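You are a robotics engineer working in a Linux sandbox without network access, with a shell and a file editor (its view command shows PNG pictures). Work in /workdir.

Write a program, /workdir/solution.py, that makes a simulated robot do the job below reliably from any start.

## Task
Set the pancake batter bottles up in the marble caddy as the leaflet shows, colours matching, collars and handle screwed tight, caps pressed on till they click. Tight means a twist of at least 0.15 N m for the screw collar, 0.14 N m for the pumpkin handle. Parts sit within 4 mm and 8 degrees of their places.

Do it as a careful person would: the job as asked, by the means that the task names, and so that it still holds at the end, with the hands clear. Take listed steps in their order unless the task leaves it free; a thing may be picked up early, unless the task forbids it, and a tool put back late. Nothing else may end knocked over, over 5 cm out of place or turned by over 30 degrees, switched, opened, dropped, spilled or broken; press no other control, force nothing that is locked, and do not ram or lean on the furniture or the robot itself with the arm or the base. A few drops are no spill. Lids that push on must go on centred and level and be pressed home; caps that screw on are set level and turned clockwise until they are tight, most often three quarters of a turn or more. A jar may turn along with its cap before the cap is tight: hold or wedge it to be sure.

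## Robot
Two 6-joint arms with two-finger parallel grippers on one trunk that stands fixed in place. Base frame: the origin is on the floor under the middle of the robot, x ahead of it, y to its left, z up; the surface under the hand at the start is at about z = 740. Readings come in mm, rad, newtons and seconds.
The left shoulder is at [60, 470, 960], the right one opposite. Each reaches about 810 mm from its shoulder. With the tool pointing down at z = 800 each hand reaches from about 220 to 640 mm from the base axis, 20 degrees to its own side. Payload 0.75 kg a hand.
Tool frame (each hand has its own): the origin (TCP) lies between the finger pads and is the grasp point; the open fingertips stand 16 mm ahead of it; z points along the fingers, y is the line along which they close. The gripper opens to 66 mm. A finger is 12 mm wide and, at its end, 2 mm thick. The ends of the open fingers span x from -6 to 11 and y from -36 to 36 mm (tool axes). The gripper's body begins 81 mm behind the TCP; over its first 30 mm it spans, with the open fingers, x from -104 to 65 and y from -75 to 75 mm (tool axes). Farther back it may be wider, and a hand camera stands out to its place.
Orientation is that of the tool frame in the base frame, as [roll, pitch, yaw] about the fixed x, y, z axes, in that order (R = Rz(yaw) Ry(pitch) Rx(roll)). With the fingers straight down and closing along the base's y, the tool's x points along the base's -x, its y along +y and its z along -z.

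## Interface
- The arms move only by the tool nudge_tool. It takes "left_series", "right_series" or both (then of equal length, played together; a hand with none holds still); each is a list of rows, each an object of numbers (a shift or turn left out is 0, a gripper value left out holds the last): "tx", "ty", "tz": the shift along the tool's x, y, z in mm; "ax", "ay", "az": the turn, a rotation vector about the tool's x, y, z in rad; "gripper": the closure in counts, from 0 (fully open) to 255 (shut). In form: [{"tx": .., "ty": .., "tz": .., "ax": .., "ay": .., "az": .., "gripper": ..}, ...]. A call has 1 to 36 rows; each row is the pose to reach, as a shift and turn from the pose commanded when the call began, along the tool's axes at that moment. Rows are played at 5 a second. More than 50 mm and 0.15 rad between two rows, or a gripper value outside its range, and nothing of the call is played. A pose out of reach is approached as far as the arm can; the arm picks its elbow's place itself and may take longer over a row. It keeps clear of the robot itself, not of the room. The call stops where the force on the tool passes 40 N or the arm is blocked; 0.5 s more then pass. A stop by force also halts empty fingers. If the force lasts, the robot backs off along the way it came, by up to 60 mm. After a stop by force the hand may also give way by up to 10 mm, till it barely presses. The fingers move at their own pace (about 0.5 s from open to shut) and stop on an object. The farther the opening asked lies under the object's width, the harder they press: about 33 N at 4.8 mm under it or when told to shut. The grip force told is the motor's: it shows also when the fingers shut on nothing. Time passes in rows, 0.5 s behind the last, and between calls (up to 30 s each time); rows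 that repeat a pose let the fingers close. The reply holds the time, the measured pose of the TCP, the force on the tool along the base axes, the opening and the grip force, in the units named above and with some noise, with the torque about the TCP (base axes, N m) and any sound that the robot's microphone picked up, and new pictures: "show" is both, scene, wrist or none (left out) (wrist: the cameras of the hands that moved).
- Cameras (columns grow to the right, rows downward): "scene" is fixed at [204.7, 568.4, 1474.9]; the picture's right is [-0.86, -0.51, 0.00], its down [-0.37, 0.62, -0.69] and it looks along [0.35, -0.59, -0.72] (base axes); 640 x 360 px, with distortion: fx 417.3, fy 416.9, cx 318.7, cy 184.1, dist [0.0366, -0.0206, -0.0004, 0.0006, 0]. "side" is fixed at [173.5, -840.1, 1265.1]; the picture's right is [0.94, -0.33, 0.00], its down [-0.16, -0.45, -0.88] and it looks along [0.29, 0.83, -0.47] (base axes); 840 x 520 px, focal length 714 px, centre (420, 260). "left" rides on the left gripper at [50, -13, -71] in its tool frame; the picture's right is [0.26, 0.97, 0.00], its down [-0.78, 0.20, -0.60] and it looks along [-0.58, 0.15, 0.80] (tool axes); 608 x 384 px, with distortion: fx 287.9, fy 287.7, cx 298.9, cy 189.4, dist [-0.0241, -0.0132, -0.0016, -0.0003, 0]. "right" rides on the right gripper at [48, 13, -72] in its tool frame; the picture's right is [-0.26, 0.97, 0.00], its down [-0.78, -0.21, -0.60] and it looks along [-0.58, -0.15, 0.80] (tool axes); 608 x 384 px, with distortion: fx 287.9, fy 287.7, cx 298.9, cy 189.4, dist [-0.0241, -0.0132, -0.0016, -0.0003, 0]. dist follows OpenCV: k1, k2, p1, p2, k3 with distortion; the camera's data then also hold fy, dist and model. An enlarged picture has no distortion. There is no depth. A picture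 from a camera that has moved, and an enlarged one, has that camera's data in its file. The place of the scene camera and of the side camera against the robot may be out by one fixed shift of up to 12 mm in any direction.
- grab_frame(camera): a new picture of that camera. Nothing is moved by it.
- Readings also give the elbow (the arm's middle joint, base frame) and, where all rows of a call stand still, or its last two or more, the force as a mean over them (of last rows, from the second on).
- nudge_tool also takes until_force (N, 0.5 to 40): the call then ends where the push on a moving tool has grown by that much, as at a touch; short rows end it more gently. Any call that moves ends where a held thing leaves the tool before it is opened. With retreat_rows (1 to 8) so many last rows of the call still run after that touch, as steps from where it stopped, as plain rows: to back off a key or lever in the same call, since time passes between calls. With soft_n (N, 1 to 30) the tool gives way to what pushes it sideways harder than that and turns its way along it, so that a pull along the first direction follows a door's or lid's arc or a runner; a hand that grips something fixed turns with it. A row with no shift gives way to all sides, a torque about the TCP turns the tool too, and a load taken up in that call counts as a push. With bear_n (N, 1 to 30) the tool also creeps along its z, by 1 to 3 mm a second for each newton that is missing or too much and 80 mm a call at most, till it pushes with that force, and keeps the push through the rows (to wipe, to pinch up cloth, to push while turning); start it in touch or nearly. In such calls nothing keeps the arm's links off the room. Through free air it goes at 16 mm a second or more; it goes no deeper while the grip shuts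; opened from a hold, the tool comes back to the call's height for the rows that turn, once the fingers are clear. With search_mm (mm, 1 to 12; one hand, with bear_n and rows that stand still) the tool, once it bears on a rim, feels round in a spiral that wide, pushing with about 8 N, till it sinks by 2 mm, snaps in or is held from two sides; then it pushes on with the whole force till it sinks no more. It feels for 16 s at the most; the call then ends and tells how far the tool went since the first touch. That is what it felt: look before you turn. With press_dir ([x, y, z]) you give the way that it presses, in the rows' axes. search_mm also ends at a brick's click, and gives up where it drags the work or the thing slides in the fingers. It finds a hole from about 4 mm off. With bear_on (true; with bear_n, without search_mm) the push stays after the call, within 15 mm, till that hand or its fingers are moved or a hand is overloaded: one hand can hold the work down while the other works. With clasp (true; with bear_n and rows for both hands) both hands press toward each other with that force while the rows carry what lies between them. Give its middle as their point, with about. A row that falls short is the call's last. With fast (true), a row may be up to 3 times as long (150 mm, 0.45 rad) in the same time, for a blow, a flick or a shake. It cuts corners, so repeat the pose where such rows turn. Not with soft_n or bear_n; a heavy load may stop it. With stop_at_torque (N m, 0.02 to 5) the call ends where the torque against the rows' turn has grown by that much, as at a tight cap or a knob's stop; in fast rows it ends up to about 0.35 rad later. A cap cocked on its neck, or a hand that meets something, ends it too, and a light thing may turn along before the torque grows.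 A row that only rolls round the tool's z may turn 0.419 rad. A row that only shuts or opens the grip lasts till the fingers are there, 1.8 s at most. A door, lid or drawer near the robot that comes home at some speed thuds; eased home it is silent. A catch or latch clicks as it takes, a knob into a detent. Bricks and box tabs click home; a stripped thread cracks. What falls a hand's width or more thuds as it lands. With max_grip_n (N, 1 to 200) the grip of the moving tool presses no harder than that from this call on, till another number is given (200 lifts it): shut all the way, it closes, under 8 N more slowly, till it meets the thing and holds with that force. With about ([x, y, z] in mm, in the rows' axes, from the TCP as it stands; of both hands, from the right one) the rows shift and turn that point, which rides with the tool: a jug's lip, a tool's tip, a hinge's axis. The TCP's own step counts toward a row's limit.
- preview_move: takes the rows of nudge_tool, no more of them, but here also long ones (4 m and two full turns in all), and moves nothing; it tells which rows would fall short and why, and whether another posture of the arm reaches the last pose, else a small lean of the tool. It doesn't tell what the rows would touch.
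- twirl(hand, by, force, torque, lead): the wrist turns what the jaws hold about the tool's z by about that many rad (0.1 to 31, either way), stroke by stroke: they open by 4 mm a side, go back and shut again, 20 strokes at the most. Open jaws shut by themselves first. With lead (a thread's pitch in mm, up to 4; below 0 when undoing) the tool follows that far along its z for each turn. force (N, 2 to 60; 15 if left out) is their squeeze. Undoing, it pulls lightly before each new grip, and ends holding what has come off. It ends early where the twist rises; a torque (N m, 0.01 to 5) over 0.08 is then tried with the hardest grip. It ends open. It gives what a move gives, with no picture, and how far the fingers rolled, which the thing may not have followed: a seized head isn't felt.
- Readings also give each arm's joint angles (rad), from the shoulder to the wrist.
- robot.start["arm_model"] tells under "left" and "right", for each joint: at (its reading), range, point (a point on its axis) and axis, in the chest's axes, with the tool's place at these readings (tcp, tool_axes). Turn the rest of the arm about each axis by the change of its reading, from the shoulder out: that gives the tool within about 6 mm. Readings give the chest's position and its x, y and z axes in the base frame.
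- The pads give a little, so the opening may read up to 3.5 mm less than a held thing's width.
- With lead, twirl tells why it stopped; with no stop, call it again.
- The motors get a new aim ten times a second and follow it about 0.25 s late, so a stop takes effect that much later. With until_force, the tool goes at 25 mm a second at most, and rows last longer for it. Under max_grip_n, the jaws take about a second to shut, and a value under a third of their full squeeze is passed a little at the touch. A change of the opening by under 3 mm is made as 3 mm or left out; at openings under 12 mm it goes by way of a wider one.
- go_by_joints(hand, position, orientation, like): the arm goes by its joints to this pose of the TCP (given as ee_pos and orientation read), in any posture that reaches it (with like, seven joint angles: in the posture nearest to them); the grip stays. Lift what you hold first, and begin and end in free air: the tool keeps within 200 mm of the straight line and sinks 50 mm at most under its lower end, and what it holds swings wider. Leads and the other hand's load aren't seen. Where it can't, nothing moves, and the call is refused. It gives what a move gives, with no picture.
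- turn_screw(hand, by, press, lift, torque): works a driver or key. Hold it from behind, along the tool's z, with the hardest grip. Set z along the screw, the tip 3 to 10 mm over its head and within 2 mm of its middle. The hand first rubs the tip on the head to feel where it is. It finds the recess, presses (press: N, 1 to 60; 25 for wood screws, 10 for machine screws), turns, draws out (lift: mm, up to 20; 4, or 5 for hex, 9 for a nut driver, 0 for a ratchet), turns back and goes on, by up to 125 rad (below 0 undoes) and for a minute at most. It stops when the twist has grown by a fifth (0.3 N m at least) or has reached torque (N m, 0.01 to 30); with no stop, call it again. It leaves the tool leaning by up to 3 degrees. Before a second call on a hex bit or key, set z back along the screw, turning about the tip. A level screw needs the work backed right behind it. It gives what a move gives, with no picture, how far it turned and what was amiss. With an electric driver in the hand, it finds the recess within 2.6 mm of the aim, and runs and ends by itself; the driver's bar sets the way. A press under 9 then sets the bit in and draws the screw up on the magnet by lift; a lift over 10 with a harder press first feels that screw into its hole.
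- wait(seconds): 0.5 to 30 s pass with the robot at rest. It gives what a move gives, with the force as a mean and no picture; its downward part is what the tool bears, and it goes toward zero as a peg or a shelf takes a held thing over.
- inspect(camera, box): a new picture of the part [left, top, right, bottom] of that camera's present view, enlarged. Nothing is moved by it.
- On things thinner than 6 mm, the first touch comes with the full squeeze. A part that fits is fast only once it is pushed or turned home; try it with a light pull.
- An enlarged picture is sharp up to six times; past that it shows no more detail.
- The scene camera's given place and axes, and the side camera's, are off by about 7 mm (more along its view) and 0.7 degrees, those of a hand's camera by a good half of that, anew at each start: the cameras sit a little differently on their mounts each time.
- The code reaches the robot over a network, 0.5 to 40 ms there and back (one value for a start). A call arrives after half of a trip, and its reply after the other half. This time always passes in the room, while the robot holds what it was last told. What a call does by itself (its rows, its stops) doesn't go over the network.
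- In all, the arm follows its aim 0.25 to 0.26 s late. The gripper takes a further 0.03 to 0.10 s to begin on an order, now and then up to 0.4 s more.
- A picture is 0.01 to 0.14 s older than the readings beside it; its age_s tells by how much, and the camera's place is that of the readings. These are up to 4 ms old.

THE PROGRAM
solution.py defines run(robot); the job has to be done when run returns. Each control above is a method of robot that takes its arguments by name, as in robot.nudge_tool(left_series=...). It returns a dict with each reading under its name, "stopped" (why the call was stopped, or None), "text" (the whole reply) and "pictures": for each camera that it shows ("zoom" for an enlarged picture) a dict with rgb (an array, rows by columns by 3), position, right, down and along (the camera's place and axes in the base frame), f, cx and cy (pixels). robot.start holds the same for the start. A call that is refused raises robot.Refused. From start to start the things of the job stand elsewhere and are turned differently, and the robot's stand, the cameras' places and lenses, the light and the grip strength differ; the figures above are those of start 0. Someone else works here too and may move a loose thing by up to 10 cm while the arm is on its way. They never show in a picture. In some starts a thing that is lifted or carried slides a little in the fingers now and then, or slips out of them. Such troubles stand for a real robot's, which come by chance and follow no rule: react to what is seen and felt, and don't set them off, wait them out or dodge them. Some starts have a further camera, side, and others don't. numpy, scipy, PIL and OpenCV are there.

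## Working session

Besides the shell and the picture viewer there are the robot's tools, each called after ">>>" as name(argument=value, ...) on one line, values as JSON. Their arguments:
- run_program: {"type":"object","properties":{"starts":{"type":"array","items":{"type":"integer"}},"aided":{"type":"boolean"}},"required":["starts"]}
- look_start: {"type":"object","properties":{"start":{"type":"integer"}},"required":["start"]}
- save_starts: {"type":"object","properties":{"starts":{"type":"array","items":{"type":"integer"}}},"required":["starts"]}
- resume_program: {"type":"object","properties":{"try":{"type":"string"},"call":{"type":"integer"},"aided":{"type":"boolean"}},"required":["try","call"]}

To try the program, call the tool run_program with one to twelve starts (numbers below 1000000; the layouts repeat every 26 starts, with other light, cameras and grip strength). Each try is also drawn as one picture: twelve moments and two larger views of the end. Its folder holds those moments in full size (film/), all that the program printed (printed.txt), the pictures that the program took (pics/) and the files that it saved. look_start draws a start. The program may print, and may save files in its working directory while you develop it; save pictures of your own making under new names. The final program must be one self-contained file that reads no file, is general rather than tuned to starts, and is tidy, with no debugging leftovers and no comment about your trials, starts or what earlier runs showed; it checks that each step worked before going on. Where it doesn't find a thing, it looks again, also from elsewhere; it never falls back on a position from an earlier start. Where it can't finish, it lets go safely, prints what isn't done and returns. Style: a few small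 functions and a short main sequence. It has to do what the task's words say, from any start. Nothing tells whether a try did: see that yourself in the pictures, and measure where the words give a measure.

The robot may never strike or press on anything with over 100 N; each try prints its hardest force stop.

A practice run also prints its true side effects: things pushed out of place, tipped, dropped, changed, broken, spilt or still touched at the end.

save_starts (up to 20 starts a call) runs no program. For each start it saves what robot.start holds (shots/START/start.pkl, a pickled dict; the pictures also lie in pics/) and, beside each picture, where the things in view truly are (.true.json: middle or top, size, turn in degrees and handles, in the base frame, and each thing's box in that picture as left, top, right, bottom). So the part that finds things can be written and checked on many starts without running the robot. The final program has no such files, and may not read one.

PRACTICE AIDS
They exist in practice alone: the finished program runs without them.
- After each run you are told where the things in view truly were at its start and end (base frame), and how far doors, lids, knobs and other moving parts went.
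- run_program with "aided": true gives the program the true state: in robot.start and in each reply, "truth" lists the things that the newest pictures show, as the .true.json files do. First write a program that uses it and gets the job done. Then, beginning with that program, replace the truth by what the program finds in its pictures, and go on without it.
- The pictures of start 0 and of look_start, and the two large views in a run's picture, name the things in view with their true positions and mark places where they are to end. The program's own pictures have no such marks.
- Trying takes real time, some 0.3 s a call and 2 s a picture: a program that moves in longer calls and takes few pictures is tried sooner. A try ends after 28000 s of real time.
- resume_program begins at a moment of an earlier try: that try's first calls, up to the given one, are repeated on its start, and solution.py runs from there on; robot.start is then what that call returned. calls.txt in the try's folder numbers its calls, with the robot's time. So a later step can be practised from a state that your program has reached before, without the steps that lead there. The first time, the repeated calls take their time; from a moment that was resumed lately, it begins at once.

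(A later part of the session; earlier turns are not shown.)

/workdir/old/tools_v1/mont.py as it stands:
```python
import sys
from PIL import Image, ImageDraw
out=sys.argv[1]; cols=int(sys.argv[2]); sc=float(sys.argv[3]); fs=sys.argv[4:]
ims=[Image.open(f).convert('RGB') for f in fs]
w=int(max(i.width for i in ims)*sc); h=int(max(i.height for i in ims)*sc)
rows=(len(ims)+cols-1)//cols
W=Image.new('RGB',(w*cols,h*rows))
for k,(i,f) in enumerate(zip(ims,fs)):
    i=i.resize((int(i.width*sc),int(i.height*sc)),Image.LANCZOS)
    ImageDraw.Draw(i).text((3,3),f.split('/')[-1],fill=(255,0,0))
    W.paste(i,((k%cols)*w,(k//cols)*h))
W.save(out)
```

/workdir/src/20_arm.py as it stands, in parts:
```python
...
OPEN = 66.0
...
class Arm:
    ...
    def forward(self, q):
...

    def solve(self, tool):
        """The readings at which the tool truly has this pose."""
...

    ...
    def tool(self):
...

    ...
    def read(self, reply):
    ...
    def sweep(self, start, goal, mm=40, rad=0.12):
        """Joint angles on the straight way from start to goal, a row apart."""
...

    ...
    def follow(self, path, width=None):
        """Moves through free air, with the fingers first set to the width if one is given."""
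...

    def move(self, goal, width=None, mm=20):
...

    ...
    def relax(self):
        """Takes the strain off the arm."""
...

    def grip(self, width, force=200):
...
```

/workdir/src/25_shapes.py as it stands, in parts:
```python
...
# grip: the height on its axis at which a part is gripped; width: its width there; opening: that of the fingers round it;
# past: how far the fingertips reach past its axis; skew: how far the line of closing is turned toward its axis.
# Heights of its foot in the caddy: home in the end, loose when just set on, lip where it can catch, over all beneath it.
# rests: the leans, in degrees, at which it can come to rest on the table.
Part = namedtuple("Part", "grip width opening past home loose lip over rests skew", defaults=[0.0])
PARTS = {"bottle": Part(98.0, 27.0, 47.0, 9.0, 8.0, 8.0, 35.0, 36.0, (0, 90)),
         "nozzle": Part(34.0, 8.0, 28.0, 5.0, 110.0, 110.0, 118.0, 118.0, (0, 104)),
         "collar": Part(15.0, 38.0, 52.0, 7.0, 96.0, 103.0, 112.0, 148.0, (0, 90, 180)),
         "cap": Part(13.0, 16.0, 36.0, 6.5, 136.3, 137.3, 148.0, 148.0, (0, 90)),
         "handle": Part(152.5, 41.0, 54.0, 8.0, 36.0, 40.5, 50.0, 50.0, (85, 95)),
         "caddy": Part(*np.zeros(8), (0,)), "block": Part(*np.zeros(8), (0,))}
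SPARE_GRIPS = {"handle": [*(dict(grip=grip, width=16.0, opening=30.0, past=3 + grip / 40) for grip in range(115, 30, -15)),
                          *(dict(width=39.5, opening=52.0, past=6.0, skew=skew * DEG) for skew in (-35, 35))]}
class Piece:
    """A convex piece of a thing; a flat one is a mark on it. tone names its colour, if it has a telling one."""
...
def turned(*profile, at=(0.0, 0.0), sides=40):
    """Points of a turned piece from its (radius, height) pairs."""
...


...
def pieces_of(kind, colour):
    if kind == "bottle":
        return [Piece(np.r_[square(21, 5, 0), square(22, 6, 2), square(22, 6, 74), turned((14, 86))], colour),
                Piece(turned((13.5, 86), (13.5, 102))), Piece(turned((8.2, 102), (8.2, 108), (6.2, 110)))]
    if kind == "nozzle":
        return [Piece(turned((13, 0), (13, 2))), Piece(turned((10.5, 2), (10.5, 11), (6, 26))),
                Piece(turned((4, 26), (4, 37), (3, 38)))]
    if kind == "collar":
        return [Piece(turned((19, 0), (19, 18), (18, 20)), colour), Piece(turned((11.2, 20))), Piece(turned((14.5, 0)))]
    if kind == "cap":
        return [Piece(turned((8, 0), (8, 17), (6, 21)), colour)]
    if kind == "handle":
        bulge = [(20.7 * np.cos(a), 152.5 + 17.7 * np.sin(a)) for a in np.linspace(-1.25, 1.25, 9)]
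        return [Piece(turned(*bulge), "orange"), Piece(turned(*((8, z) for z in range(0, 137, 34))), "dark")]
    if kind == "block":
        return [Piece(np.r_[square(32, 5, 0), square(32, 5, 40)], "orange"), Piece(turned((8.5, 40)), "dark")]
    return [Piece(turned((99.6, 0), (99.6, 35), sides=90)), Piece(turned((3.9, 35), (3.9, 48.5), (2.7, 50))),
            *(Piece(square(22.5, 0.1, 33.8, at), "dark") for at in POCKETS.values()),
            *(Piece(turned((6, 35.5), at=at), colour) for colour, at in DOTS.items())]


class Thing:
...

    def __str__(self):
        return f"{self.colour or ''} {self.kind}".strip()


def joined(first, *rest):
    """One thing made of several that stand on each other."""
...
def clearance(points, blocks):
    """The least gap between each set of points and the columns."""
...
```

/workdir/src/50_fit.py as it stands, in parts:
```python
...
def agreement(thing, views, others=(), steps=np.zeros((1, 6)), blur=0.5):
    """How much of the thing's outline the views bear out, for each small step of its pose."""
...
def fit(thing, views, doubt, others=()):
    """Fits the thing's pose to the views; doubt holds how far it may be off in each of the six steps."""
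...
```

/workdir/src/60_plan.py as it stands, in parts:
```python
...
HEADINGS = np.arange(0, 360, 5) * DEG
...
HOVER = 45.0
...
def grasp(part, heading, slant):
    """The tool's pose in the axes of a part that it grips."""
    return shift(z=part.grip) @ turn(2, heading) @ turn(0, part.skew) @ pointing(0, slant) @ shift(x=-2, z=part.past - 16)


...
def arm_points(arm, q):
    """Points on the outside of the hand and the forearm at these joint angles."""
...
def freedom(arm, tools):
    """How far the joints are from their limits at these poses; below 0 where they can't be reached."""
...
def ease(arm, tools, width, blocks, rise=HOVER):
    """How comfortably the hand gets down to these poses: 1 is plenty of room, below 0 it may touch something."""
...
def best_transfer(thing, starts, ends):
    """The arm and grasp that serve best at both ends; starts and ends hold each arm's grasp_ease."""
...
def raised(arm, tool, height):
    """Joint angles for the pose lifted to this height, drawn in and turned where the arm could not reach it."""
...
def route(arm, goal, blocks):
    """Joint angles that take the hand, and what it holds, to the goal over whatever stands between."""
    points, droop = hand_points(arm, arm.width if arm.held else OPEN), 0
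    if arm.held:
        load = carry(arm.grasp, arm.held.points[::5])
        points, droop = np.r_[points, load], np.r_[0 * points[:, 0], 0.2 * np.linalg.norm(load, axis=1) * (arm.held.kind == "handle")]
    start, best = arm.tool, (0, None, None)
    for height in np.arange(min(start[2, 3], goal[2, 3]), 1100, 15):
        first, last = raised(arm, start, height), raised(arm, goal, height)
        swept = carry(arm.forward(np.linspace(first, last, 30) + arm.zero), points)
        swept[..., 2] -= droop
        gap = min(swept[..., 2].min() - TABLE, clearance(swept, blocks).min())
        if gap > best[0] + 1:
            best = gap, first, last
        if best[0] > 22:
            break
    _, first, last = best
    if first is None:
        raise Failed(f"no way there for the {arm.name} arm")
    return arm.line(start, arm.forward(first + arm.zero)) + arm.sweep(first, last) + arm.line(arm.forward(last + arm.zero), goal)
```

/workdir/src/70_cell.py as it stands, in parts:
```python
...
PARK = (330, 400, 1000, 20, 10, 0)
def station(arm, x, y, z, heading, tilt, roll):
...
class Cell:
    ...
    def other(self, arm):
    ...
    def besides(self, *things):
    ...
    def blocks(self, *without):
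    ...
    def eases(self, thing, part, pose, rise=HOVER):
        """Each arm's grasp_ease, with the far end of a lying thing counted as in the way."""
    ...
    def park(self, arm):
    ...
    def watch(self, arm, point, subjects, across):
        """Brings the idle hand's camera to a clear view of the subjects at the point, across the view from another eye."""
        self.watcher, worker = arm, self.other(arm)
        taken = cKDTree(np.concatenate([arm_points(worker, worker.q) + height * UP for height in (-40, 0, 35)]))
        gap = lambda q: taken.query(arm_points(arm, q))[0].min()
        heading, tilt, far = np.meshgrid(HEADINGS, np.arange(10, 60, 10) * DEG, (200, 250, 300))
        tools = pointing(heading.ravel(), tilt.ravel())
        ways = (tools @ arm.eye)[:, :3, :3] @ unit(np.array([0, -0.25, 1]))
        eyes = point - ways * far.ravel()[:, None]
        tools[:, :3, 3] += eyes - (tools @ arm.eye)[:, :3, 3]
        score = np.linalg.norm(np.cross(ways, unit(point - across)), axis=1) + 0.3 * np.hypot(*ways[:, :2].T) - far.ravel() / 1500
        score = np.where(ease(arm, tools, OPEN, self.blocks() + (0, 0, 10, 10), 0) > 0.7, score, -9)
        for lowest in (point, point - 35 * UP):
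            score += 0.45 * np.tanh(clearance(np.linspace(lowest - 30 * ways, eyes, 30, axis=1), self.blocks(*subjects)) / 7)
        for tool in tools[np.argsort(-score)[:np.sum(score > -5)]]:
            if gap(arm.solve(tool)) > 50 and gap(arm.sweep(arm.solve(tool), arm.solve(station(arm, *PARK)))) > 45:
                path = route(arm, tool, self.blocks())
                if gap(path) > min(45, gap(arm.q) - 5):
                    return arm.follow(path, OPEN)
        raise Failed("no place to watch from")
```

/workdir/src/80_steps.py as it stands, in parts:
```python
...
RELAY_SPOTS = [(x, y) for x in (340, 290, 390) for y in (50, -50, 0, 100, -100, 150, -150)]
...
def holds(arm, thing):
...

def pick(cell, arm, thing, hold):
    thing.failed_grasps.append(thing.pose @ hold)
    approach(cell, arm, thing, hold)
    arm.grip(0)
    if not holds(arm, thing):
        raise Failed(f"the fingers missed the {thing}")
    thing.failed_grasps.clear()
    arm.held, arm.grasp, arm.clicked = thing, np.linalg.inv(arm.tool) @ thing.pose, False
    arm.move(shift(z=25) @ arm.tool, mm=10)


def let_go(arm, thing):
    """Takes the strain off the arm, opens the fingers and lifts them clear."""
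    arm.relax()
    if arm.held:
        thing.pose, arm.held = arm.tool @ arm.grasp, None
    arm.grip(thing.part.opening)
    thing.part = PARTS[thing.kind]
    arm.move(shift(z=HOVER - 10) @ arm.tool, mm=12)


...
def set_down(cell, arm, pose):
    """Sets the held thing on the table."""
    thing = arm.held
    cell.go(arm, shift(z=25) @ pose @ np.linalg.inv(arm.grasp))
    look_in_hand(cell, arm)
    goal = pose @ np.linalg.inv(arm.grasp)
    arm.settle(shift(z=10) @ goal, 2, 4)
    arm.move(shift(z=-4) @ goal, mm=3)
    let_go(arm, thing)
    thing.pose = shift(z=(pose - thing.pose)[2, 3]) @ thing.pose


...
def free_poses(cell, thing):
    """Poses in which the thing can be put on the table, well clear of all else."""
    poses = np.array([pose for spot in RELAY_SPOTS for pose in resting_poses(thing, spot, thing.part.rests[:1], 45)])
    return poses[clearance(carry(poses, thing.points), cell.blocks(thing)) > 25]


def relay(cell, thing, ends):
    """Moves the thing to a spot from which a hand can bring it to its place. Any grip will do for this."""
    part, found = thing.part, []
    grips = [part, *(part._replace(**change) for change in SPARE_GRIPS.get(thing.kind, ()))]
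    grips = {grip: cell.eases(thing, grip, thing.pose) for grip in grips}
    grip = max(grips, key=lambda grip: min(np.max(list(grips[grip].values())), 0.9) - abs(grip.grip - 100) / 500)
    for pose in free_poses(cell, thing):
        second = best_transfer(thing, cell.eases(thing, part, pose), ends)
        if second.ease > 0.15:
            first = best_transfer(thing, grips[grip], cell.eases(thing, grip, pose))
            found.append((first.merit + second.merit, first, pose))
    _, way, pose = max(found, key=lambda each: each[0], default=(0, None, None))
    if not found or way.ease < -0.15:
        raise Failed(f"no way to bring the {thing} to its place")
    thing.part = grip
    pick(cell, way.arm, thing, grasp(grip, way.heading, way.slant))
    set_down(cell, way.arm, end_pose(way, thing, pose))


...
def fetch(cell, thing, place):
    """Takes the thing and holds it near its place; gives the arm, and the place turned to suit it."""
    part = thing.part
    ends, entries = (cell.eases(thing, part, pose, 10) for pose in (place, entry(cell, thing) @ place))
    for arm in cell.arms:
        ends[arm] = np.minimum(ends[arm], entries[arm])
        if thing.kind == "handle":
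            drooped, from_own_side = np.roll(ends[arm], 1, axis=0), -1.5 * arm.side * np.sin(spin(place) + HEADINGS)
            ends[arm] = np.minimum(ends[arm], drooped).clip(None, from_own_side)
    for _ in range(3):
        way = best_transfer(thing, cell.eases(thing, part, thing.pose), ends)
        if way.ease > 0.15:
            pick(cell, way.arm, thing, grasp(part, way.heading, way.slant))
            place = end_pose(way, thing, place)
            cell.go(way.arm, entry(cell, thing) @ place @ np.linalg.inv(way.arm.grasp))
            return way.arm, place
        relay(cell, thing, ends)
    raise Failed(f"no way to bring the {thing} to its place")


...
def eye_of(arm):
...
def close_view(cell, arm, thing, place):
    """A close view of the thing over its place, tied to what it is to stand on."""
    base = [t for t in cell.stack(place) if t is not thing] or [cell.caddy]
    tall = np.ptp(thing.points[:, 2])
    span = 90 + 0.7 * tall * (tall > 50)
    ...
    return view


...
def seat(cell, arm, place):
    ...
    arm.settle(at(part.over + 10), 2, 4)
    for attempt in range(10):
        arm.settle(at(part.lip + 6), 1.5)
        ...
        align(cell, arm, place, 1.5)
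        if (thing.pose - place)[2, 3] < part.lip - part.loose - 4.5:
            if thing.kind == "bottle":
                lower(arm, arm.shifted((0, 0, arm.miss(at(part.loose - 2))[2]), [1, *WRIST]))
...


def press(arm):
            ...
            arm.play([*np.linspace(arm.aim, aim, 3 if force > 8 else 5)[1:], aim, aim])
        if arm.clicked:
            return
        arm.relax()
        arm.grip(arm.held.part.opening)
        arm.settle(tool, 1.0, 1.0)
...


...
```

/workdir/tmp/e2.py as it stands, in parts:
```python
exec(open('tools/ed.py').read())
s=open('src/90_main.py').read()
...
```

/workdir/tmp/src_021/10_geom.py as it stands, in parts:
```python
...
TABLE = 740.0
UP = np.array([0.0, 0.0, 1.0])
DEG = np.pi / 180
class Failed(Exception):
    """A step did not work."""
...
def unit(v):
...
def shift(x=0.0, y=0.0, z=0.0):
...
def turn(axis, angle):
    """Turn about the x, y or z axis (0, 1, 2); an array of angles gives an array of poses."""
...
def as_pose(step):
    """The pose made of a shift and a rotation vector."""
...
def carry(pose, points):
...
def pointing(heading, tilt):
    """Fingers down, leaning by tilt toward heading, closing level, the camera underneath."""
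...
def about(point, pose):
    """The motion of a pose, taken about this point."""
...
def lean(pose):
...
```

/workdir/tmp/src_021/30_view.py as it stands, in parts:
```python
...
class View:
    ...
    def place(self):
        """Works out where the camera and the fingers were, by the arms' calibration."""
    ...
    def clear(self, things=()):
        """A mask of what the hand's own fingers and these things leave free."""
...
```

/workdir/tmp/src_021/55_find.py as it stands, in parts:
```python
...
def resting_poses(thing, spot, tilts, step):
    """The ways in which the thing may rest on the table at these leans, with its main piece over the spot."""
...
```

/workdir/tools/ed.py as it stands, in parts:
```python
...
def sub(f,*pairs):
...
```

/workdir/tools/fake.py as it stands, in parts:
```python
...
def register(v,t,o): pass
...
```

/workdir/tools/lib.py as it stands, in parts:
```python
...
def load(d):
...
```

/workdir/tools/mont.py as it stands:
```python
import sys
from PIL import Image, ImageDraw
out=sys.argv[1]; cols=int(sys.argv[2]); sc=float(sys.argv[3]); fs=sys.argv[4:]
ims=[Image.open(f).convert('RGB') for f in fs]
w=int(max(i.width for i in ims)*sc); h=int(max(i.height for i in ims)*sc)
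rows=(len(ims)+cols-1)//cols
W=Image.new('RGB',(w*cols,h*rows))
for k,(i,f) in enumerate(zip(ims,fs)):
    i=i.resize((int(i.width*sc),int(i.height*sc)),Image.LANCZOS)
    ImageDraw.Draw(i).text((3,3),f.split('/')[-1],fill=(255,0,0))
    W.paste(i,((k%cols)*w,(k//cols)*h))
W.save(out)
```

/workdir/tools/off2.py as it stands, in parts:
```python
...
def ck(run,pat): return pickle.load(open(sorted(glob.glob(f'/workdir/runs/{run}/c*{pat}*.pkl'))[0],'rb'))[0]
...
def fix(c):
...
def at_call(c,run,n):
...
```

```bash
cd /workdir; awk '/set_up.*handle/{f=1} f' runs/022_start46/log.txt | awk '/seat #/{f=1} f' | cut -c1-190 | head -70
```

```text
  seat #936 t1610 left [540. -17. 780.]
   watch az -171 el 19 far 302
   watch az -86 el 19 far 304
   swing -1.0
   fit handle 0.79 pivot [-2.09  0.6   0.25] turn [ 0.88  0.57 -0.  ] r [-1.  -0.2 -0. ] 0.69 n116 r [-1.5 -2.7 -0.2] 0.43 n91 v0942_handle
     -> off [-1.92  0.07 28.52] tilt [-0.13  0.13  0.15]
   settle 1 [ 1.54 -0.61  2.53] [-0.1 -0.2  0.2]
   settle 2 [ 0.36 -0.84  1.09] [-0.2 -0.1  0.1]
   watch az -171 el 19 far 301
   swing -1.0
   fit handle 0.77 pivot [ 0.43 -0.25 -0.19] turn [ 1.17  0.07 -0.  ] r [-1.5 -2.2 -0.4] 0.44 n86 r [-1.  -0.2  0.2] 0.62 n115 v0950_handle
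     -> off [-0.09  0.08 13.53] tilt [ 0.21 -0.03  0.09]
   settle 0 [-0.09  0.08 -1.97] [ 0.2 -0.   0.1]
     lower [538.7 -14.9 782.2] F [-3.1  2.7 -1.4] T [-0.06 -0.21  0.  ] -0.16 w 40.0 32.6
   watch az 174 el 18 far 301
   swing -1.0
   fit handle 0.76 pivot [3.85 0.93 0.94] turn [ 0.33 -1.02  0.  ] r [-1.2 -0.3 -0. ] 0.67 n103 r [-3.1  1.5  1.2] 0.56 n98 v0957_handle
     -> off [6.26 1.39 2.33] tilt [ 0.2  -0.66  0.18]
  let_go #957 t1646 left handle
  check #960 t1650 left handle [540. -17. 780.] 40.50
   watch az -166 el 18 far 250
   fit handle 0.79 pivot [3.27 1.14 0.8 ] turn [ 0.26  0.02 -0.  ] r [-3.2  1.4  1.1] 0.57 n98 r [-0.6  0.1 -0.9] 0.67 n118 v0965_handle
     -> off [3.21 1.83 0.8 ] tilt [ 0.26  0.02 -0.  ]
  screw #966 t1662 handle
   stroke right 40.0 [130.  70.]
   fit handle 0.74 pivot [-0.11  1.36 -0.38] turn [-1.59  1.02 -0.02]  v0970_handle
   settle 1 [ 0.13 -0.81  3.64] [ 0.4 -0.3 -0.2]
   settle 4 [ 0.07 -0.41 -0.13] [ 0.2  0.3 -0.2]
     stroke [536.5 -16.9 940.1] F [ 1.6 -0.5 -0.4] T [ 0.09 -0.09  0.08] 0.01 w 40.0 33.1
     stroke [536.6 -16.4 943.3] F [-3.6 -5.4  0. ] T [ 0.   -0.01  0.04] 0.04 w 40.0 33.5
     stroke [538.2 -16.6 942.7] F [-1.6 -2.5  0.2] T [-0.24 -0.11  0.05] 0.26 w 40.0 32.5
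     stroke [537.2 -16.5 942.3] F [-1.5 -3.1  0. ] T [-0.16 -0.02  0.06] 0.20 w 40.0 33.1
     stroke [537.5 -16.7 941.3] F [-0.8 -2.3  0. ] T [-0.23 -0.12  0.07] 0.27 w 40.1 33.4
     stroke [537.1 -16.6 940.9] F [-1.5 -3.4 -0.1] T [-0.1   0.    0.04] 0.12 w 40.1 32.9
     stroke [536.8 -16.6 940.2] F [-1.2 -3.1 -0.5] T [-0.13 -0.06  0.05] 0.16 w 40.1 32.7
     stroke [536.8 -16.5 939.9] F [-0.8 -3.  -1. ] T [-0.13 -0.04  0.09] 0.20 w 40.1 32.7
     stroke [537.2 -16.8 939.5] F [-0.7 -2.6 -0.4] T [-0.16 -0.05 -0.02] 0.12 w 40.1 32.6
     stroke [536.9 -16.8 938.6] F [-0.7 -1.  -0.2] T [-0.2   0.06  0.07] 0.23 w 40.0 32.8
     stroke [537.2 -16.5 938.8] F [-0.7 -4.3  0.9] T [-0.11 -0.01  0.03] 0.12 w 40.0 33.0
     stroke [536.6 -16.5 938. ] F [-2.6 -4.3 -1.1] T [-0.06 -0.03  0.1 ] 0.15 w 40.0 33.0
     stroke [536.4 -16.5 938.1] F [-1.  -2.3 -0.1] T [-0.1   0.01  0.1 ] 0.18 w 40.0 32.5
     stroke [536.4 -16.6 937.8] F [-1.4 -3.9 -0.4] T [-0.09 -0.02  0.06] 0.14 w 40.1 33.3
     stroke [537.  -16.6 938.4] F [-1.5 -2.8 -0.8] T [-0.09  0.    0.08] 0.15 w 40.1 33.1
      ! 1008 nudge_tool stopped in row 5 (right hand): the torque grew by the amount asked; the commanded pose is now the measured one []
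     stroke [538.3 -18.3 939.3] F [ 0.2  1.3 -2.5] T [ 0.12 -0.11 -0.18] -0.16 w 40.1 32.9
     stroke [539.1 -18.6 934.9] F [2.6 1.4 0.9] T [0.04 0.42 0.23] -0.12 w 40.1 33.3
     stroke [538.9 -18.7 934.7] F [2.5 1.2 0.3] T [0.09 0.39 0.29] -0.04 w 40.1 33.4
   let_go #1011 t1810 right handle
  watch az 172 el 18 far 254
  check #1015 t1818 right handle [540. -17. 780.] 36.00
   watch az -174 el 18 far 304
   fit handle 0.54 pivot [-2.34  0.36  0.48] turn [0.13 0.82 0.01] l [-1.9 -0.3 -0.3] 0.53 n105 l [ 2.6  1.7 -2.9] 0.58 n108 v1020_handle
     -> off [-4.53  0.7  -4.  ] tilt [0.13 0.82 0.01]
   FAILED Failed('the handle does not sit right')
 withdraw #1020 t1823
 look_again #1024 t1834
  fit caddy 0.78 pivot [0.02 0.05 0.45] turn [ 0.   0.  -0.1] 
  fit block 0.85 pivot [ 0.08  0.32 -0.67] turn [-0.   -0.   -0.26] 
 set_up #1037 t1867 handle
  screw #1037 t1867 handle
   stroke right 35.0 [135.  70.]
   fit handle 0.73 pivot [ 0.26  1.71 -0.28] turn [ 0.52  0.09 -0.  ]  v1041_handle
   settle 0 [ 0.28  0.66 -2.49] [-0.4  0.1 -0. ]
   settle 7 [-0.97 -0.14 -0.97] [-0.1  0.1  0.2]
      ! 1051 nudge_tool stopped in row 3 (right hand): the torque grew by the amount asked; the commanded pose is now the measured one []
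     stroke [539.2 -18.5 935.5] F [-1.8 -1.1  0.2] T [ 0.07 -0.1  -0.24] -0.18 w 40.3 33.5
     stroke [539.5 -17.7 935.8] F [ 2.4  2.1 -0.3] T [0.13 0.1  0.27] 0.18 w 40.1 32.1
     stroke [539.6 -17.6 935.7] F [5.9 4.2 1.6] T [-0.02  0.2   0.28] 0.15 w 40.1 33.6
   let_go #1054 t1891 right handle
  watch az 172 el 18 far 256
```

```bash
cd /workdir; python tools/mont.py tmp/m.png 1 1.0 runs/022_start46/v0950_handle.jpg runs/022_start46/v0957_handle.jpg runs/022_start46/v1020_handle.jpg
```

```text
(no output)
```

View /workdir/tmp/m.png

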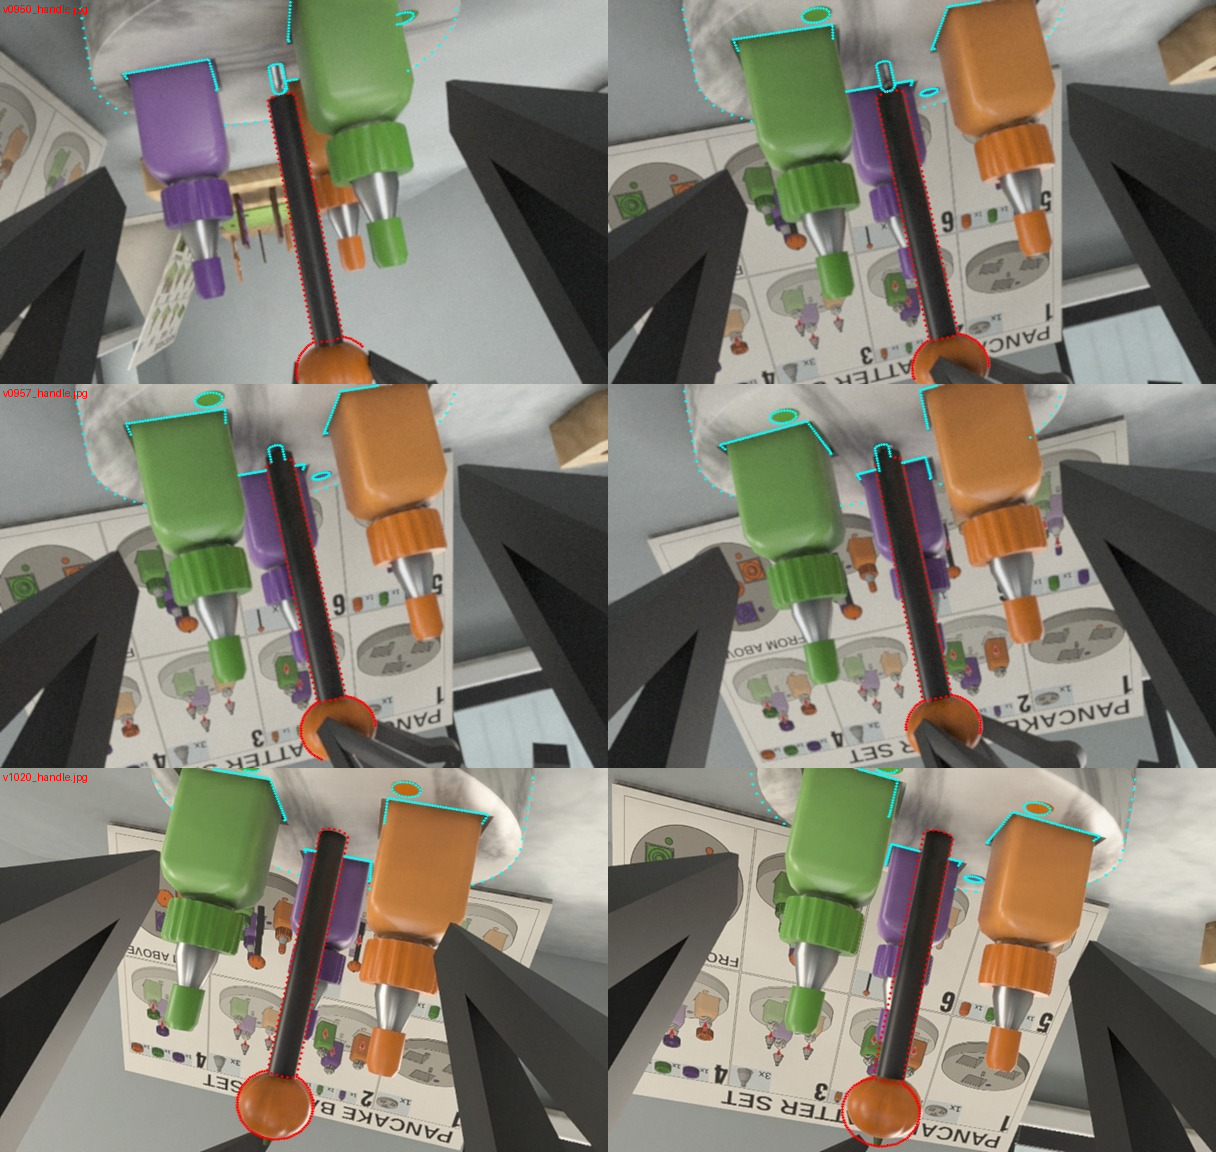

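```bash
cd /workdir; cat > tmp/reg.py <<'E'
exec(open('/workdir/tools/off2.py').read())
for run in sys.argv[1:]:
    fs=sorted(glob.glob(f'runs/{run}/v*_handle.dat'))
    for f in fs:
        views,t,P,doubt,others,base=pickle.load(open(f,'rb'))
        if len(views)<2: continue
        for o in others+[t]: o.part=PARTS[o.kind]
        seated=[o for o in others if o.kind=='caddy' or o.seat is not None]; rest=[o for o in others if o not in seated]
        old=t.pose; s=''; t0=time.time(); t.pose=P
        for v in views:
            d0=v.drift.copy(); v.drift=np.zeros(3); v.place(); J=joined(*seated); K=J.pose
            register(v,J,rest+[t]); J.pose=K
            s+=f' az{np.degrees(np.arctan2(*(v.eye-K[:3,3])[1::-1])):5.0f} {d0.round(1)}>{v.drift.round(1)} {agreement(J,[v],rest+[t])[0]:.2f}'
        sc=fit(t,views,doubt,others); C=seated[0].pose
        print(f[-16:-11],s,'| foot',(old-C)[:3,3].round(1),'>',(t.pose-C)[:3,3].round(1),f'{sc:.2f} {time.time()-t0:.1f}s')
E
python tmp/reg.py 022_start46 022_start50
```

```text
v0933  az -139 [ 1.2  0.8 -1.8]>[-0.9 -0.7 -0.4] 0.81 az -171 [ 0.5 -0.3 -0.3]>[-2.4 -0.5  1.2] 0.72 | foot [-131.6    1.1   64.2] > [-133.     1.1   65. ] 0.77 0.9s
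v0942  az -171 [-1.  -0.2 -0. ]>[-1.2 -0.7  0.2] 0.78 az  -86 [-1.5 -2.7 -0.2]>[-0.2 -0.6 -0.2] 0.67 | foot [-1.9  0.1 69. ] > [-0.6 -0.1 69.1] 0.81 0.9s
v0950  az  -86 [-1.5 -2.2 -0.4]>[-0.4 -0.4  0. ] 0.69 az -171 [-1.  -0.2  0.2]>[-0.8 -0.7  0.2] 0.77 | foot [-0.1  0.1 54. ] > [ 1.2 -0.9 56.9] 0.79 0.7s
v0957  az -171 [-1.2 -0.3 -0. ]>[-1.  -0.8  0.2] 0.78 az  174 [-3.1  1.5  1.2]>[-0.6 -0.4  0.3] 0.67 | foot [ 6.3  1.4 42.8] > [ 1.1  0.2 42.2] 0.70 0.8s
v0965  az  174 [-3.2  1.4  1.1]>[-0.6 -0.5  0.2] 0.69 az -166 [-0.6  0.1 -0.9]>[-0.9 -0.4 -0.5] 0.73 | foot [ 3.2  1.8 41.3] > [-0.9  0.4 40.4] 0.77 0.9s
v1020  az  171 [-1.9 -0.3 -0.3]>[-1.3  0.2 -0.6] 0.70 az -175 [ 2.6  1.7 -2.9]>[-1.4 -0.4 -0.5] 0.76 | foot [-4.5  0.7 36.5] > [-3.6 -0.  37.1] 0.81 1.0s
v1063  az  171 [-2.  -0.3  0.1]>[-1.3  0.2 -0.2] 0.71 az -175 [ 2.8  1.8 -2.5]>[-1.2 -0.3  0. ] 0.76 | foot [-4.1  0.7 36.5] > [-3.1 -0.1 36.9] 0.80 0.9s
v1098  az  170 [-1.7 -0.   0.3]>[-1.4  0.4  0.1] 0.69 az -175 [ 1.1  1.6 -1.8]>[-1.3 -0.4  0.1] 0.75 | foot [-3.6  0.8 36.4] > [-1.6  0.  36.6] 0.80 0.9s
v0814  az -164 [-1.5  0.7 -0.6]>[-1.6  0.5 -0.4] 0.77 az -113 [ 0.4 -1.6  0.1]>[-0.4 -1.3  0.2] 0.78 | foot [-133.6   -3.7   64.6] > [-134.3   -4.3   64.2] 0.82 0.9s
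v0823  az -177 [-0.7  1.1 -0.8]>[ 0.4  0.4 -0.4] 0.69 az -172 [ 0.8  0.5 -1.4]>[ 0.5  0.3 -0.9] 0.75 | foot [13.   1.3 67.2] > [-0.9 -0.7 67.1] 0.80 1.1s
v0832  az -172 [ 0.7  0.5 -1.3]>[ 0.5  0.3 -0.8] 0.74 az -177 [ 0.1  1.2 -1.3]>[ 0.1  0.6 -0.6] 0.70 | foot [-0.3 -0.3 57.3] > [-2.2 -0.9 57.9] 0.81 0.9s
v0844  az -177 [ 0.   0.8 -1.2]>[ 0.1  0.3 -0.5] 0.69 az -173 [ 1.4  0.5 -1.3]>[ 1.   0.2 -0.8] 0.77 | foot [-3.1  1.3 38.6] > [-4.   0.8 39.2] 0.84 0.9s
v0852  az -173 [ 0.8  0.  -1.4]>[ 0.5 -0.1 -0.9] 0.77 az -177 [ 0.3  1.  -1.1]>[ 0.2  0.4 -0.4] 0.74 | foot [-0.7 -8.3 44.6] > [  2.9 -10.8  45.5] 0.10 0.8s
v0915  az -164 [-1.3  0.5 -0.8]>[-2.   0.2 -0.3] 0.75 az -113 [-0.  -2.1  0.6]>[-0.7 -1.3  0.4] 0.78 | foot [-133.4   -5.7   67.2] > [-134.    -5.9   66.2] 0.82 0.4s
v0924  az -177 [-0.1  1.1 -1.1]>[ 0.4  0.5 -0.2] 0.72 az -168 [ 0.9  0.3 -1. ]>[ 0.3  0.1 -0.2] 0.80 | foot [12.2 -2.  70.6] > [12.7 -2.8 71. ] 0.80 0.8s
v0935  az -168 [ 0.8  0.5 -0.9]>[ 0.4  0.3 -0.2] 0.79 az  178 [ 0.2  0.6 -1.3]>[ 0.7  0.2 -0.3] 0.71 | foot [ 3.1 -0.5 54.6] > [ 2.3 -0.9 55.5] 0.71 0.7s
v0948  az  178 [-0.2  0.9 -1. ]>[ 0.3  0.3 -0.2] 0.71 az -168 [ 0.9  0.6 -1. ]>[ 0.6  0.4 -0.5] 0.78 | foot [-0.4  0.1 43.1] > [ 1.4 -0.2 44.1] 0.67 0.8s
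v0956  az -168 [ 0.9  0.7 -1.1]>[ 0.5  0.5 -0.5] 0.78 az -177 [-0.4  1.2 -0.7]>[ 0.1  0.6 -0.3] 0.71 | foot [-1.8  0.8 39.7] > [ 0.  -0.1 40.2] 0.74 0.9s
v1005  az -172 [-0.4  0.9 -1. ]>[ 0.1  0.4 -0.3] 0.79 az -162 [-0.5  1.2 -0.8]>[-1.1  0.2 -0.1] 0.77 | foot [-1.7  0.4 36.2] > [-1.9 -0.3 37.1] 0.82 0.8s
```

```bash
cd /workdir; cat > tmp/w.py <<'E'
exec(open('/workdir/tools/off2.py').read())
def table(cell,arm,point,subjects):
    worker=cell.other(arm)
    taken = cKDTree(np.concatenate([arm_points(worker, worker.q) + height * UP for height in (-40, 0, 35)]))
    gap = lambda q: taken.query(arm_points(arm, q))[0].min()
    heading, tilt, far = np.meshgrid(HEADINGS, np.arange(10, 60, 10) * DEG, (200, 250, 300))
    tools = pointing(heading.ravel(), tilt.ravel())
    ways = (tools @ arm.eye)[:, :3, :3] @ unit(np.array([0, -0.25, 1]))
    eyes = point - ways * far.ravel()[:, None]
    tools[:, :3, 3] += eyes - (tools @ arm.eye)[:, :3, 3]
    e=ease(arm, tools, OPEN, cell.blocks() + (0, 0, 10, 10), 0); fr=freedom(arm,tools)/0.25
    sight=[clearance(np.linspace(lowest - 30 * ways, eyes, 30, axis=1), cell.blocks(*subjects)) for lowest in (point, point - 35 * UP)]
    az=np.degrees(np.arctan2(-ways[:,1],-ways[:,0])); el=np.degrees(np.arcsin(-ways[:,2]))
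    for i in np.argsort(az):
        if e[i]>0 and 70<abs(az[i])<112: print(f'az {az[i]:.0f} el {el[i]:.0f} far {far.ravel()[i]} ease {e[i]:.2f} free {fr[i]:.2f} sight {sight[0][i]:.0f} {sight[1][i]:.0f} gap {gap(arm.solve(tools[i])):.0f} {gap(arm.sweep(arm.solve(tools[i]), arm.solve(station(arm, *PARK)))):.0f}',np.degrees(arm.solve(tools[i])).round())
c=fix(ck('022_start50','handle')); at_call(c,'022_start50',821)
h=[t for t in c.things if t.kind=='handle'][0]
table(c,c.arms[1],c.caddy.pose[:3,3]+55*UP,[h,c.caddy])
E
python tmp/w.py
```

```text
az -111 el 28 far 300 ease 1.10 free 2.00 sight -12 -20 gap 131 151 [ 36.  29.  86.  38.  40. -67.]
az -111 el 28 far 250 ease 1.10 free 2.00 sight -14 -20 gap 96 114 [ 38.  38.  75.  35.  40. -61.]
az -111 el 18 far 250 ease 1.07 free 1.47 sight -20 -20 gap 132 145 [ 36.  38.  87.  65.  32. -93.]
az -111 el 18 far 300 ease 1.08 free 1.57 sight -19 -19 gap 177 185 [  32.   30.   98.   69.   34. -100.]
az -108 el 48 far 300 ease 0.02 free 0.02 sight -4 -12 gap 44 61 [ 41.  54.  24.  10.  87. -39.]
az -107 el 38 far 250 ease 1.07 free 1.48 sight -7 -15 gap 55 75 [ 40.  47.  51.  19.  62. -49.]
az -107 el 38 far 300 ease 1.11 free 2.16 sight -6 -15 gap 87 116 [ 37.  37.  62.  21.  61. -52.]
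az -106 el 28 far 300 ease 1.12 free 2.43 sight -12 -15 gap 133 153 [ 33.  33.  80.  38.  46. -72.]
az -106 el 28 far 250 ease 1.09 free 1.89 sight -12 -15 gap 97 113 [ 36.  41.  70.  36.  46. -67.]
az -106 el 18 far 300 ease 1.10 free 2.05 sight -15 -15 gap 178 187 [  29.   33.   92.   64.   41. -100.]
az -106 el 18 far 250 ease 1.10 free 1.93 sight -15 -15 gap 135 146 [ 33.  41.  81.  61.  39. -93.]
az -102 el 38 far 300 ease 1.09 free 1.89 sight -4 -11 gap 87 117 [ 36.  41.  55.  22.  66. -58.]
az -102 el 38 far 250 ease 1.06 free 1.20 sight -6 -11 gap 54 76 [ 38.  51.  43.  21.  67. -54.]
az -101 el 28 far 300 ease 1.11 free 2.21 sight -10 -10 gap 132 153 [ 31.  37.  73.  38.  53. -76.]
az -101 el 28 far 250 ease 1.08 free 1.64 sight -10 -10 gap 96 114 [ 35.  45.  63.  37.  52. -71.]
az -101 el 18 far 250 ease 1.08 free 1.68 sight -10 -10 gap 134 146 [ 31.  44.  74.  57.  46. -93.]
az -101 el 18 far 300 ease 1.11 free 2.16 sight -10 -10 gap 177 186 [ 27.  37.  84.  59.  48. -99.]
az -97 el 38 far 300 ease 1.08 free 1.53 sight -3 -6 gap 85 114 [ 34.  46.  46.  23.  73. -62.]
az -97 el 38 far 250 ease 0.48 free 0.48 sight -3 -6 gap 52 70 [ 37.  57.  31.  22.  75. -57.]
az -96 el 28 far 250 ease 1.07 free 1.33 sight -5 -5 gap 94 111 [ 33.  49.  55.  36.  60. -74.]
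az -96 el 28 far 300 ease 1.09 free 1.88 sight -5 -5 gap 130 150 [ 29.  41.  65.  38.  60. -79.]
az -96 el 18 far 250 ease 1.07 free 1.38 sight -5 -5 gap 131 144 [ 30.  48.  66.  54.  53. -92.]
az -96 el 18 far 300 ease 1.09 free 1.84 sight -5 -5 gap 174 184 [ 25.  42.  75.  56.  55. -98.]
az -92 el 38 far 300 ease 0.49 free 0.49 sight -1 -2 gap 83 108 [ 33.  54.  31.  24.  82. -65.]
az -91 el 28 far 250 ease 0.91 free 0.91 sight -1 -1 gap 92 108 [ 32.  55.  43.  36.  68. -75.]
az -91 el 28 far 300 ease 1.07 free 1.48 sight -1 -1 gap 128 147 [ 28.  47.  54.  37.  68. -80.]
az -91 el 18 far 300 ease 1.07 free 1.44 sight -0 -0 gap 171 181 [ 24.  48.  65.  52.  63. -97.]
az -91 el 18 far 250 ease 1.00 free 1.00 sight -0 -0 gap 128 141 [ 28.  54.  55.  51.  61. -91.]
az -86 el 28 far 300 ease 0.90 free 0.90 sight 4 4 gap 126 142 [ 27.  55.  38.  37.  78. -80.]
az -86 el 18 far 300 ease 0.94 free 0.94 sight 4 4 gap 168 178 [ 23.  55.  50.  49.  72. -94.]
az -86 el 18 far 250 ease 0.47 free 0.47 sight 4 4 gap 125 139 [ 27.  61.  40.  49.  70. -89.]
az -81 el 18 far 300 ease 0.04 free 0.04 sight 8 8 gap 166 174 [ 22.  68.  25.  47.  84. -88.]
```

```bash
cd /workdir; grep -nE "^(81[4-9]|82[0-3]) " runs/022_start50/texts.txt | cut -c1-120; cat >> tmp/w.py <<'E'
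print()
at_call(c,'022_start50',819); arm=c.arms[1]; worker=c.arms[0]; point=c.caddy.pose[:3,3]+55*UP
h.pose=c.caddy.pose@shift(z=67)
print('worker',worker.tool[:3,3],np.degrees(worker.q),'eye',eye_of(arm)-point)
taken = cKDTree(np.concatenate([arm_points(worker, worker.q) + height * UP for height in (-40, 0, 35)]))
gap = lambda q: taken.query(arm_points(arm, q))[0].min()
R=route
def route(arm,tool,blocks):
    p=R(arm,tool,blocks); d=(tool@arm.eye)[:3,3]-point; print('try az',np.degrees(np.arctan2(d[1],d[0])).round(),'gap',gap(p),gap(arm.q),'top',max(arm.forward(q)[2,3] for q in p)); return p
arm.follow=lambda *a:None
c.watch(arm,point,[h,c.caddy],eye_of(arm))
E
sed -i 's/^table(c/#table(c/' tmp/w.py; python tmp/w.py
```

```text
15108:814 inspect {'camera': 'right', 'box': [110, 51, 509, 303]} 
15110:815 nudge_tool {'right_series': 20} 
15133:816 nudge_tool {'left_series': 2} 
15154:817 nudge_tool {'left_series': 15} 
15175:818 nudge_tool {'right_series': 27} 
15196:819 wait {'seconds': 0.5} 
15218:820 inspect {'camera': 'right', 'box': [138, 59, 478, 273]} 
15220:821 nudge_tool {'right_series': 8} 
15243:822 wait {'seconds': 0.5} 
15265:823 inspect {'camera': 'right', 'box': [127, 47, 486, 274]} 

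worker [545.35  93.72 966.41] [-24.45  48.66  40.78 -44.45  81.58  80.05] eye [-280.24  -19.71   95.22]
try az -86.0 gap 42.295041758559215 132.37233800398292 top 908.8492722659656
try az -86.0 gap 32.37536053202003 132.37233800398292 top 901.4014036193324
try az -172.0 gap 63.310106591865946 132.37233800398292 top 938.8569374205498
```

```bash
cd /workdir; cp -r src tmp/src_022; cat > tmp/e1.py <<'E'
exec(open('tools/ed.py').read())
sub('25_shapes.py',
('''# past: how far the fingertips reach past its axis; skew: how far the line of closing is turned toward its axis.
''','''# past: how far the fingertips reach past its axis; under: how far below the TCP the fingers take it;
# skew: how far the line of closing is turned toward its axis.
'''),
('''over rests skew", defaults=[0.0])''','''over rests under skew", defaults=[2.0, 0.0])'''),
('''Part(34.0, 8.0, 28.0, 5.0, 110.0, 110.0, 118.0, 118.0, (0, 104))''','''Part(34.5, 8.0, 28.0, 5.0, 110.0, 110.0, 118.0, 118.0, (0, 104), 4.0)'''),
('''148.0, 148.0, (0, 90)),''','''148.0, 148.0, (0, 90, 180)),'''),
('''SPARE_GRIPS = {"handle": [''','''SPARE_GRIPS = {"nozzle": [dict(grip=11.0, width=22.0, opening=36.0, under=2.0)], "cap": [dict(past=3.5)],
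               "handle": ['''),
('''(6, 21)), colour)]''','''(6, 21)), colour), Piece(turned((4, 0)), "dark")]'''))
sub('60_plan.py',('shift(x=-2, z=part.past - 16)','shift(x=-part.under, z=part.past - 16)'),
('1100, 15)','1160, 15)'))
sub('70_cell.py',('0) > 0.7, score','0) > 0.4, score'),
('''                path = route(arm, tool, self.blocks())
                if gap(path) > min(45, gap(arm.q) - 5):
                    return arm.follow(path, OPEN)
''','''                for _ in range(2):
                    path = route(arm, tool, self.blocks())
                    if gap(path) > min(45, gap(arm.q) - 5):
                        return arm.follow(path, OPEN)
                    self.park(arm)
'''))
sub('80_steps.py',
('''def pick(cell, arm, thing, hold):''','''def lift(arm, rise):
    arm.move(arm.forward(raised(arm, arm.tool, arm.tool[2, 3] + rise) + arm.zero), mm=10)


def pick(cell, arm, thing, hold):'''),
('''    arm.grip(0)
    if not holds(arm, thing):
        raise Failed(f"the fingers missed''','''    arm.grip(0, 6)
    arm.grip(0)
    if not holds(arm, thing):
        raise Failed(f"the fingers missed'''),
('    arm.move(shift(z=25) @ arm.tool, mm=10)\n','    lift(arm, 25)\n'),
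('''    """Takes the strain off the arm, opens the fingers and lifts them clear."""
    arm.relax()
''','''    """Opens the fingers and lifts them clear."""
'''),
('    arm.move(shift(z=HOVER - 10) @ arm.tool, mm=12)\n','    lift(arm, HOVER - 10)\n'),
('''        if arm.clicked:
            return
        arm.relax()
''','''        arm.relax()
        if arm.clicked:
            return
'''),
('''    thing.pose = shift(z=(pose - thing.pose)[2, 3]) @ thing.pose
''','''    thing.come_to_rest()
'''),
('''    """Poses in which the thing can be put on the table, well clear of all else."""
    poses = np.array([pose for spot in RELAY_SPOTS for pose in resting_poses(thing, spot, thing.part.rests[:1], 45)])
''','''    """Poses in which the thing can be put on the table, well clear of all else, and righted by up to a quarter turn."""
    tilt = max(thing.part.rests[0], round(lean(thing.pose) / DEG) - 90)
    poses = np.array([pose for spot in RELAY_SPOTS for pose in resting_poses(thing, spot, [tilt], 45)])
'''),
('''        second = best_transfer(thing, cell.eases(thing, part, pose), ends)
        if second.ease > 0.15:
            first = best_transfer(thing, grips[grip], cell.eases(thing, grip, pose))
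            found.append((first.merit + second.merit, first, pose))
    _, way, pose = max(found, key=lambda each: each[0], default=(0, None, None))
    if not found or way.ease < -0.15:
        raise Failed(f"no way to bring the {thing} to its place")
''','''        first = best_transfer(thing, grips[grip], cell.eases(thing, grip, pose))
        if first.ease > -0.15:
            second = best_transfer(thing, cell.eases(thing, part, pose), ends)
            found.append((first.merit + (second.merit + 2) * (second.ease > 0.15), first, pose))
    if not found:
        raise Failed(f"no way to bring the {thing} to its place")
    _, way, pose = max(found, key=lambda each: each[0])
'''),
('''    for _ in range(3):
        way = best_transfer''','''    for _ in range(4):
        way = best_transfer'''),
('''if t is not thing] or [cell.caddy]
''','''if t is not thing] or [cell.caddy, *(t for t in cell.besides(thing) if t.seat is not None)]
'''),
('''    for attempt in range(10):''','''    for attempt in range(15):'''),
('''        if (thing.pose - place)[2, 3] < part.lip - part.loose - 4.5:
''','''        off = (thing.pose - place)[:3, 3]
        if off[2] < part.lip - part.loose - 4.5 and np.hypot(*off[:2]) < 4:
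'''))
sub('25_shapes.py',('''    def __str__(self):''','''    def come_to_rest(self):
        """Lets the thing sink onto the table, at the nearest lean at which it rests."""
        tipping = min((rest * DEG - lean(self.pose) for rest in self.part.rests), key=abs)
        pose = about(self.pose[:3, 3], as_pose(np.r_[0, 0, 0, tipping * unit(np.cross(UP, self.pose[:3, 2]) + 1e-9)])) @ self.pose
        self.pose = shift(z=TABLE - carry(pose, self.points)[:, 2].min()) @ pose

    def __str__(self):'''))
E
python tmp/e1.py; cat tmp/hp.py | head -30; cat tmp/fk.sh; ls runs/022_start29 | grep -E "survey|pkl"; ls runs/022_start27 | grep -E "survey|pkl"; grep -E "found|FOUND|FAILED" runs/022_start29/log.txt runs/022_start27/log.txt | cut -c1-150
```

```text
exec(open('/workdir/tools/lib.py').read())
def cell_of(S):
    arms,things,blocks=layout(S); r=R(); r.start=pickle.load(open(f'/workdir/shots/{S}/start.pkl','rb')); c=Cell(r); c.clutter=blocks
    for t in c.things:
        o=[o for o in things if (o.kind,o.colour)==(t.kind,t.colour)][0]; things.remove(o); t.pose=o.pose
    n=0
    for t in c.things:
        if t.kind in('caddy','handle','block'): continue
        col=t.colour or COLOURS[n]; n+=t.colour is None
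        t.seat=shift(*POCKETS[col],t.part.home); t.pose=c.caddy.pose@t.seat
    return c
nm=lambda w:f'[{w.arm.name[0]} {w.ease:.2f} s{np.degrees(w.slant):.0f} h{np.degrees(w.heading):.0f}>{np.degrees(w.end_heading):.0f}]'
if __name__=='__main__':
  for S in range(26):
    c=cell_of(S); h=[t for t in c.things if t.kind=='handle'][0]; place=c.caddy.pose@shift(z=42); t0=time.time()
    starts,ends=c.eases(h,h.pose),c.eases(h,place,25); t1=time.time()-t0
    side=c.eases(h,shift(-130,0,17)@place,25); e2={a:np.minimum(ends[a],side[a]) for a in ends}
    w=best_transfer(h,starts,e2); h.part=HANDLE_ROD; rod=c.eases(h,h.pose); h.part=PARTS['handle']
    print(S,nm(w),nm(best_transfer(h,starts,ends)),'pumpkin',[round(starts[a].max(),2) for a in c.arms],'rod',[round(rod[a].max(),2) for a in c.arms],'end45',[round(e2[a][33].max(),2) for a in c.arms],round(t1,2))
cd /workdir; (python3 tools/fake.py $(seq 0 12) > tmp/fa.txt 2>&1 & python3 tools/fake.py $(seq 13 25) > tmp/fb.txt 2>&1; wait); cat tmp/fa.txt tmp/fb.txt | grep "^[0-9]* t " | awk '{print $1,$3,$7,$9,$11,$13}' | tr -d ',}' | tr '\n' '|'; echo; grep  FAILED tmp/fake*/log.txt | sort | uniq -c
c0013_bottle_purple.pkl
c0060_bottle_green.pkl
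c0099_bottle_orange.pkl
c0151_nozzle_purple.pkl
c0185_nozzle_green.pkl
c0229_nozzle_orange.pkl
c0273_collar_orange.pkl
c0385_collar_green.pkl
c0489_collar_purple.pkl
c0672_cap_purple.pkl
c0739_cap_green.pkl
c0779_cap_orange.pkl
c0898_end.pkl
survey0013.dat
survey0826.dat
survey0843.dat
survey0860.dat
survey0877.dat
survey0894.dat
c0013_bottle_purple.pkl
c0057_bottle_green.pkl
c0105_bottle_orange.pkl
c0150_nozzle_purple.pkl
c0186_nozzle_green.pkl
c0234_nozzle_orange.pkl
c0374_end.pkl
survey0013.dat
survey0299.dat
survey0319.dat
survey0336.dat
survey0353.dat
survey0370.dat
runs/022_start29/log.txt:  FAILED Failed('the left arm was stopped: stopped in row 11 (left hand): the held thing left the tool; the commanded pose is
runs/022_start29/log.txt:  found orange cap [332.  53. 748.] lean 90 score 0.89
runs/022_start29/log.txt:   FAILED Failed('no way to bring the orange cap to its place')
runs/022_start29/log.txt:   FAILED Failed('no way to bring the orange cap to its place')
runs/022_start29/log.txt:   FAILED Failed('no way to bring the orange cap to its place')
runs/022_start29/log.txt:   FAILED Failed('no way to bring the orange cap to its place')
runs/022_start29/log.txt:   FAILED Failed('no way to bring the orange cap to its place')
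runs/022_start27/log.txt:   FAILED Failed('the nozzle is not to be seen')
runs/022_start27/log.txt:  found nozzle [ 247. -409.  748.] lean 0 score 0.47
runs/022_start27/log.txt:    FAILED Failed('the nozzle is not where it was')
runs/022_start27/log.txt:  found nozzle [553. 275. 752.] lean 104 score 0.54
runs/022_start27/log.txt:   FAILED Failed('no way to bring the nozzle to its place')
runs/022_start27/log.txt:   FAILED Failed('no way to bring the nozzle to its place')
runs/022_start27/log.txt:   FAILED Failed('no way to bring the nozzle to its place')
runs/022_start27/log.txt:   FAILED Failed('no way to bring the nozzle to its place')
```

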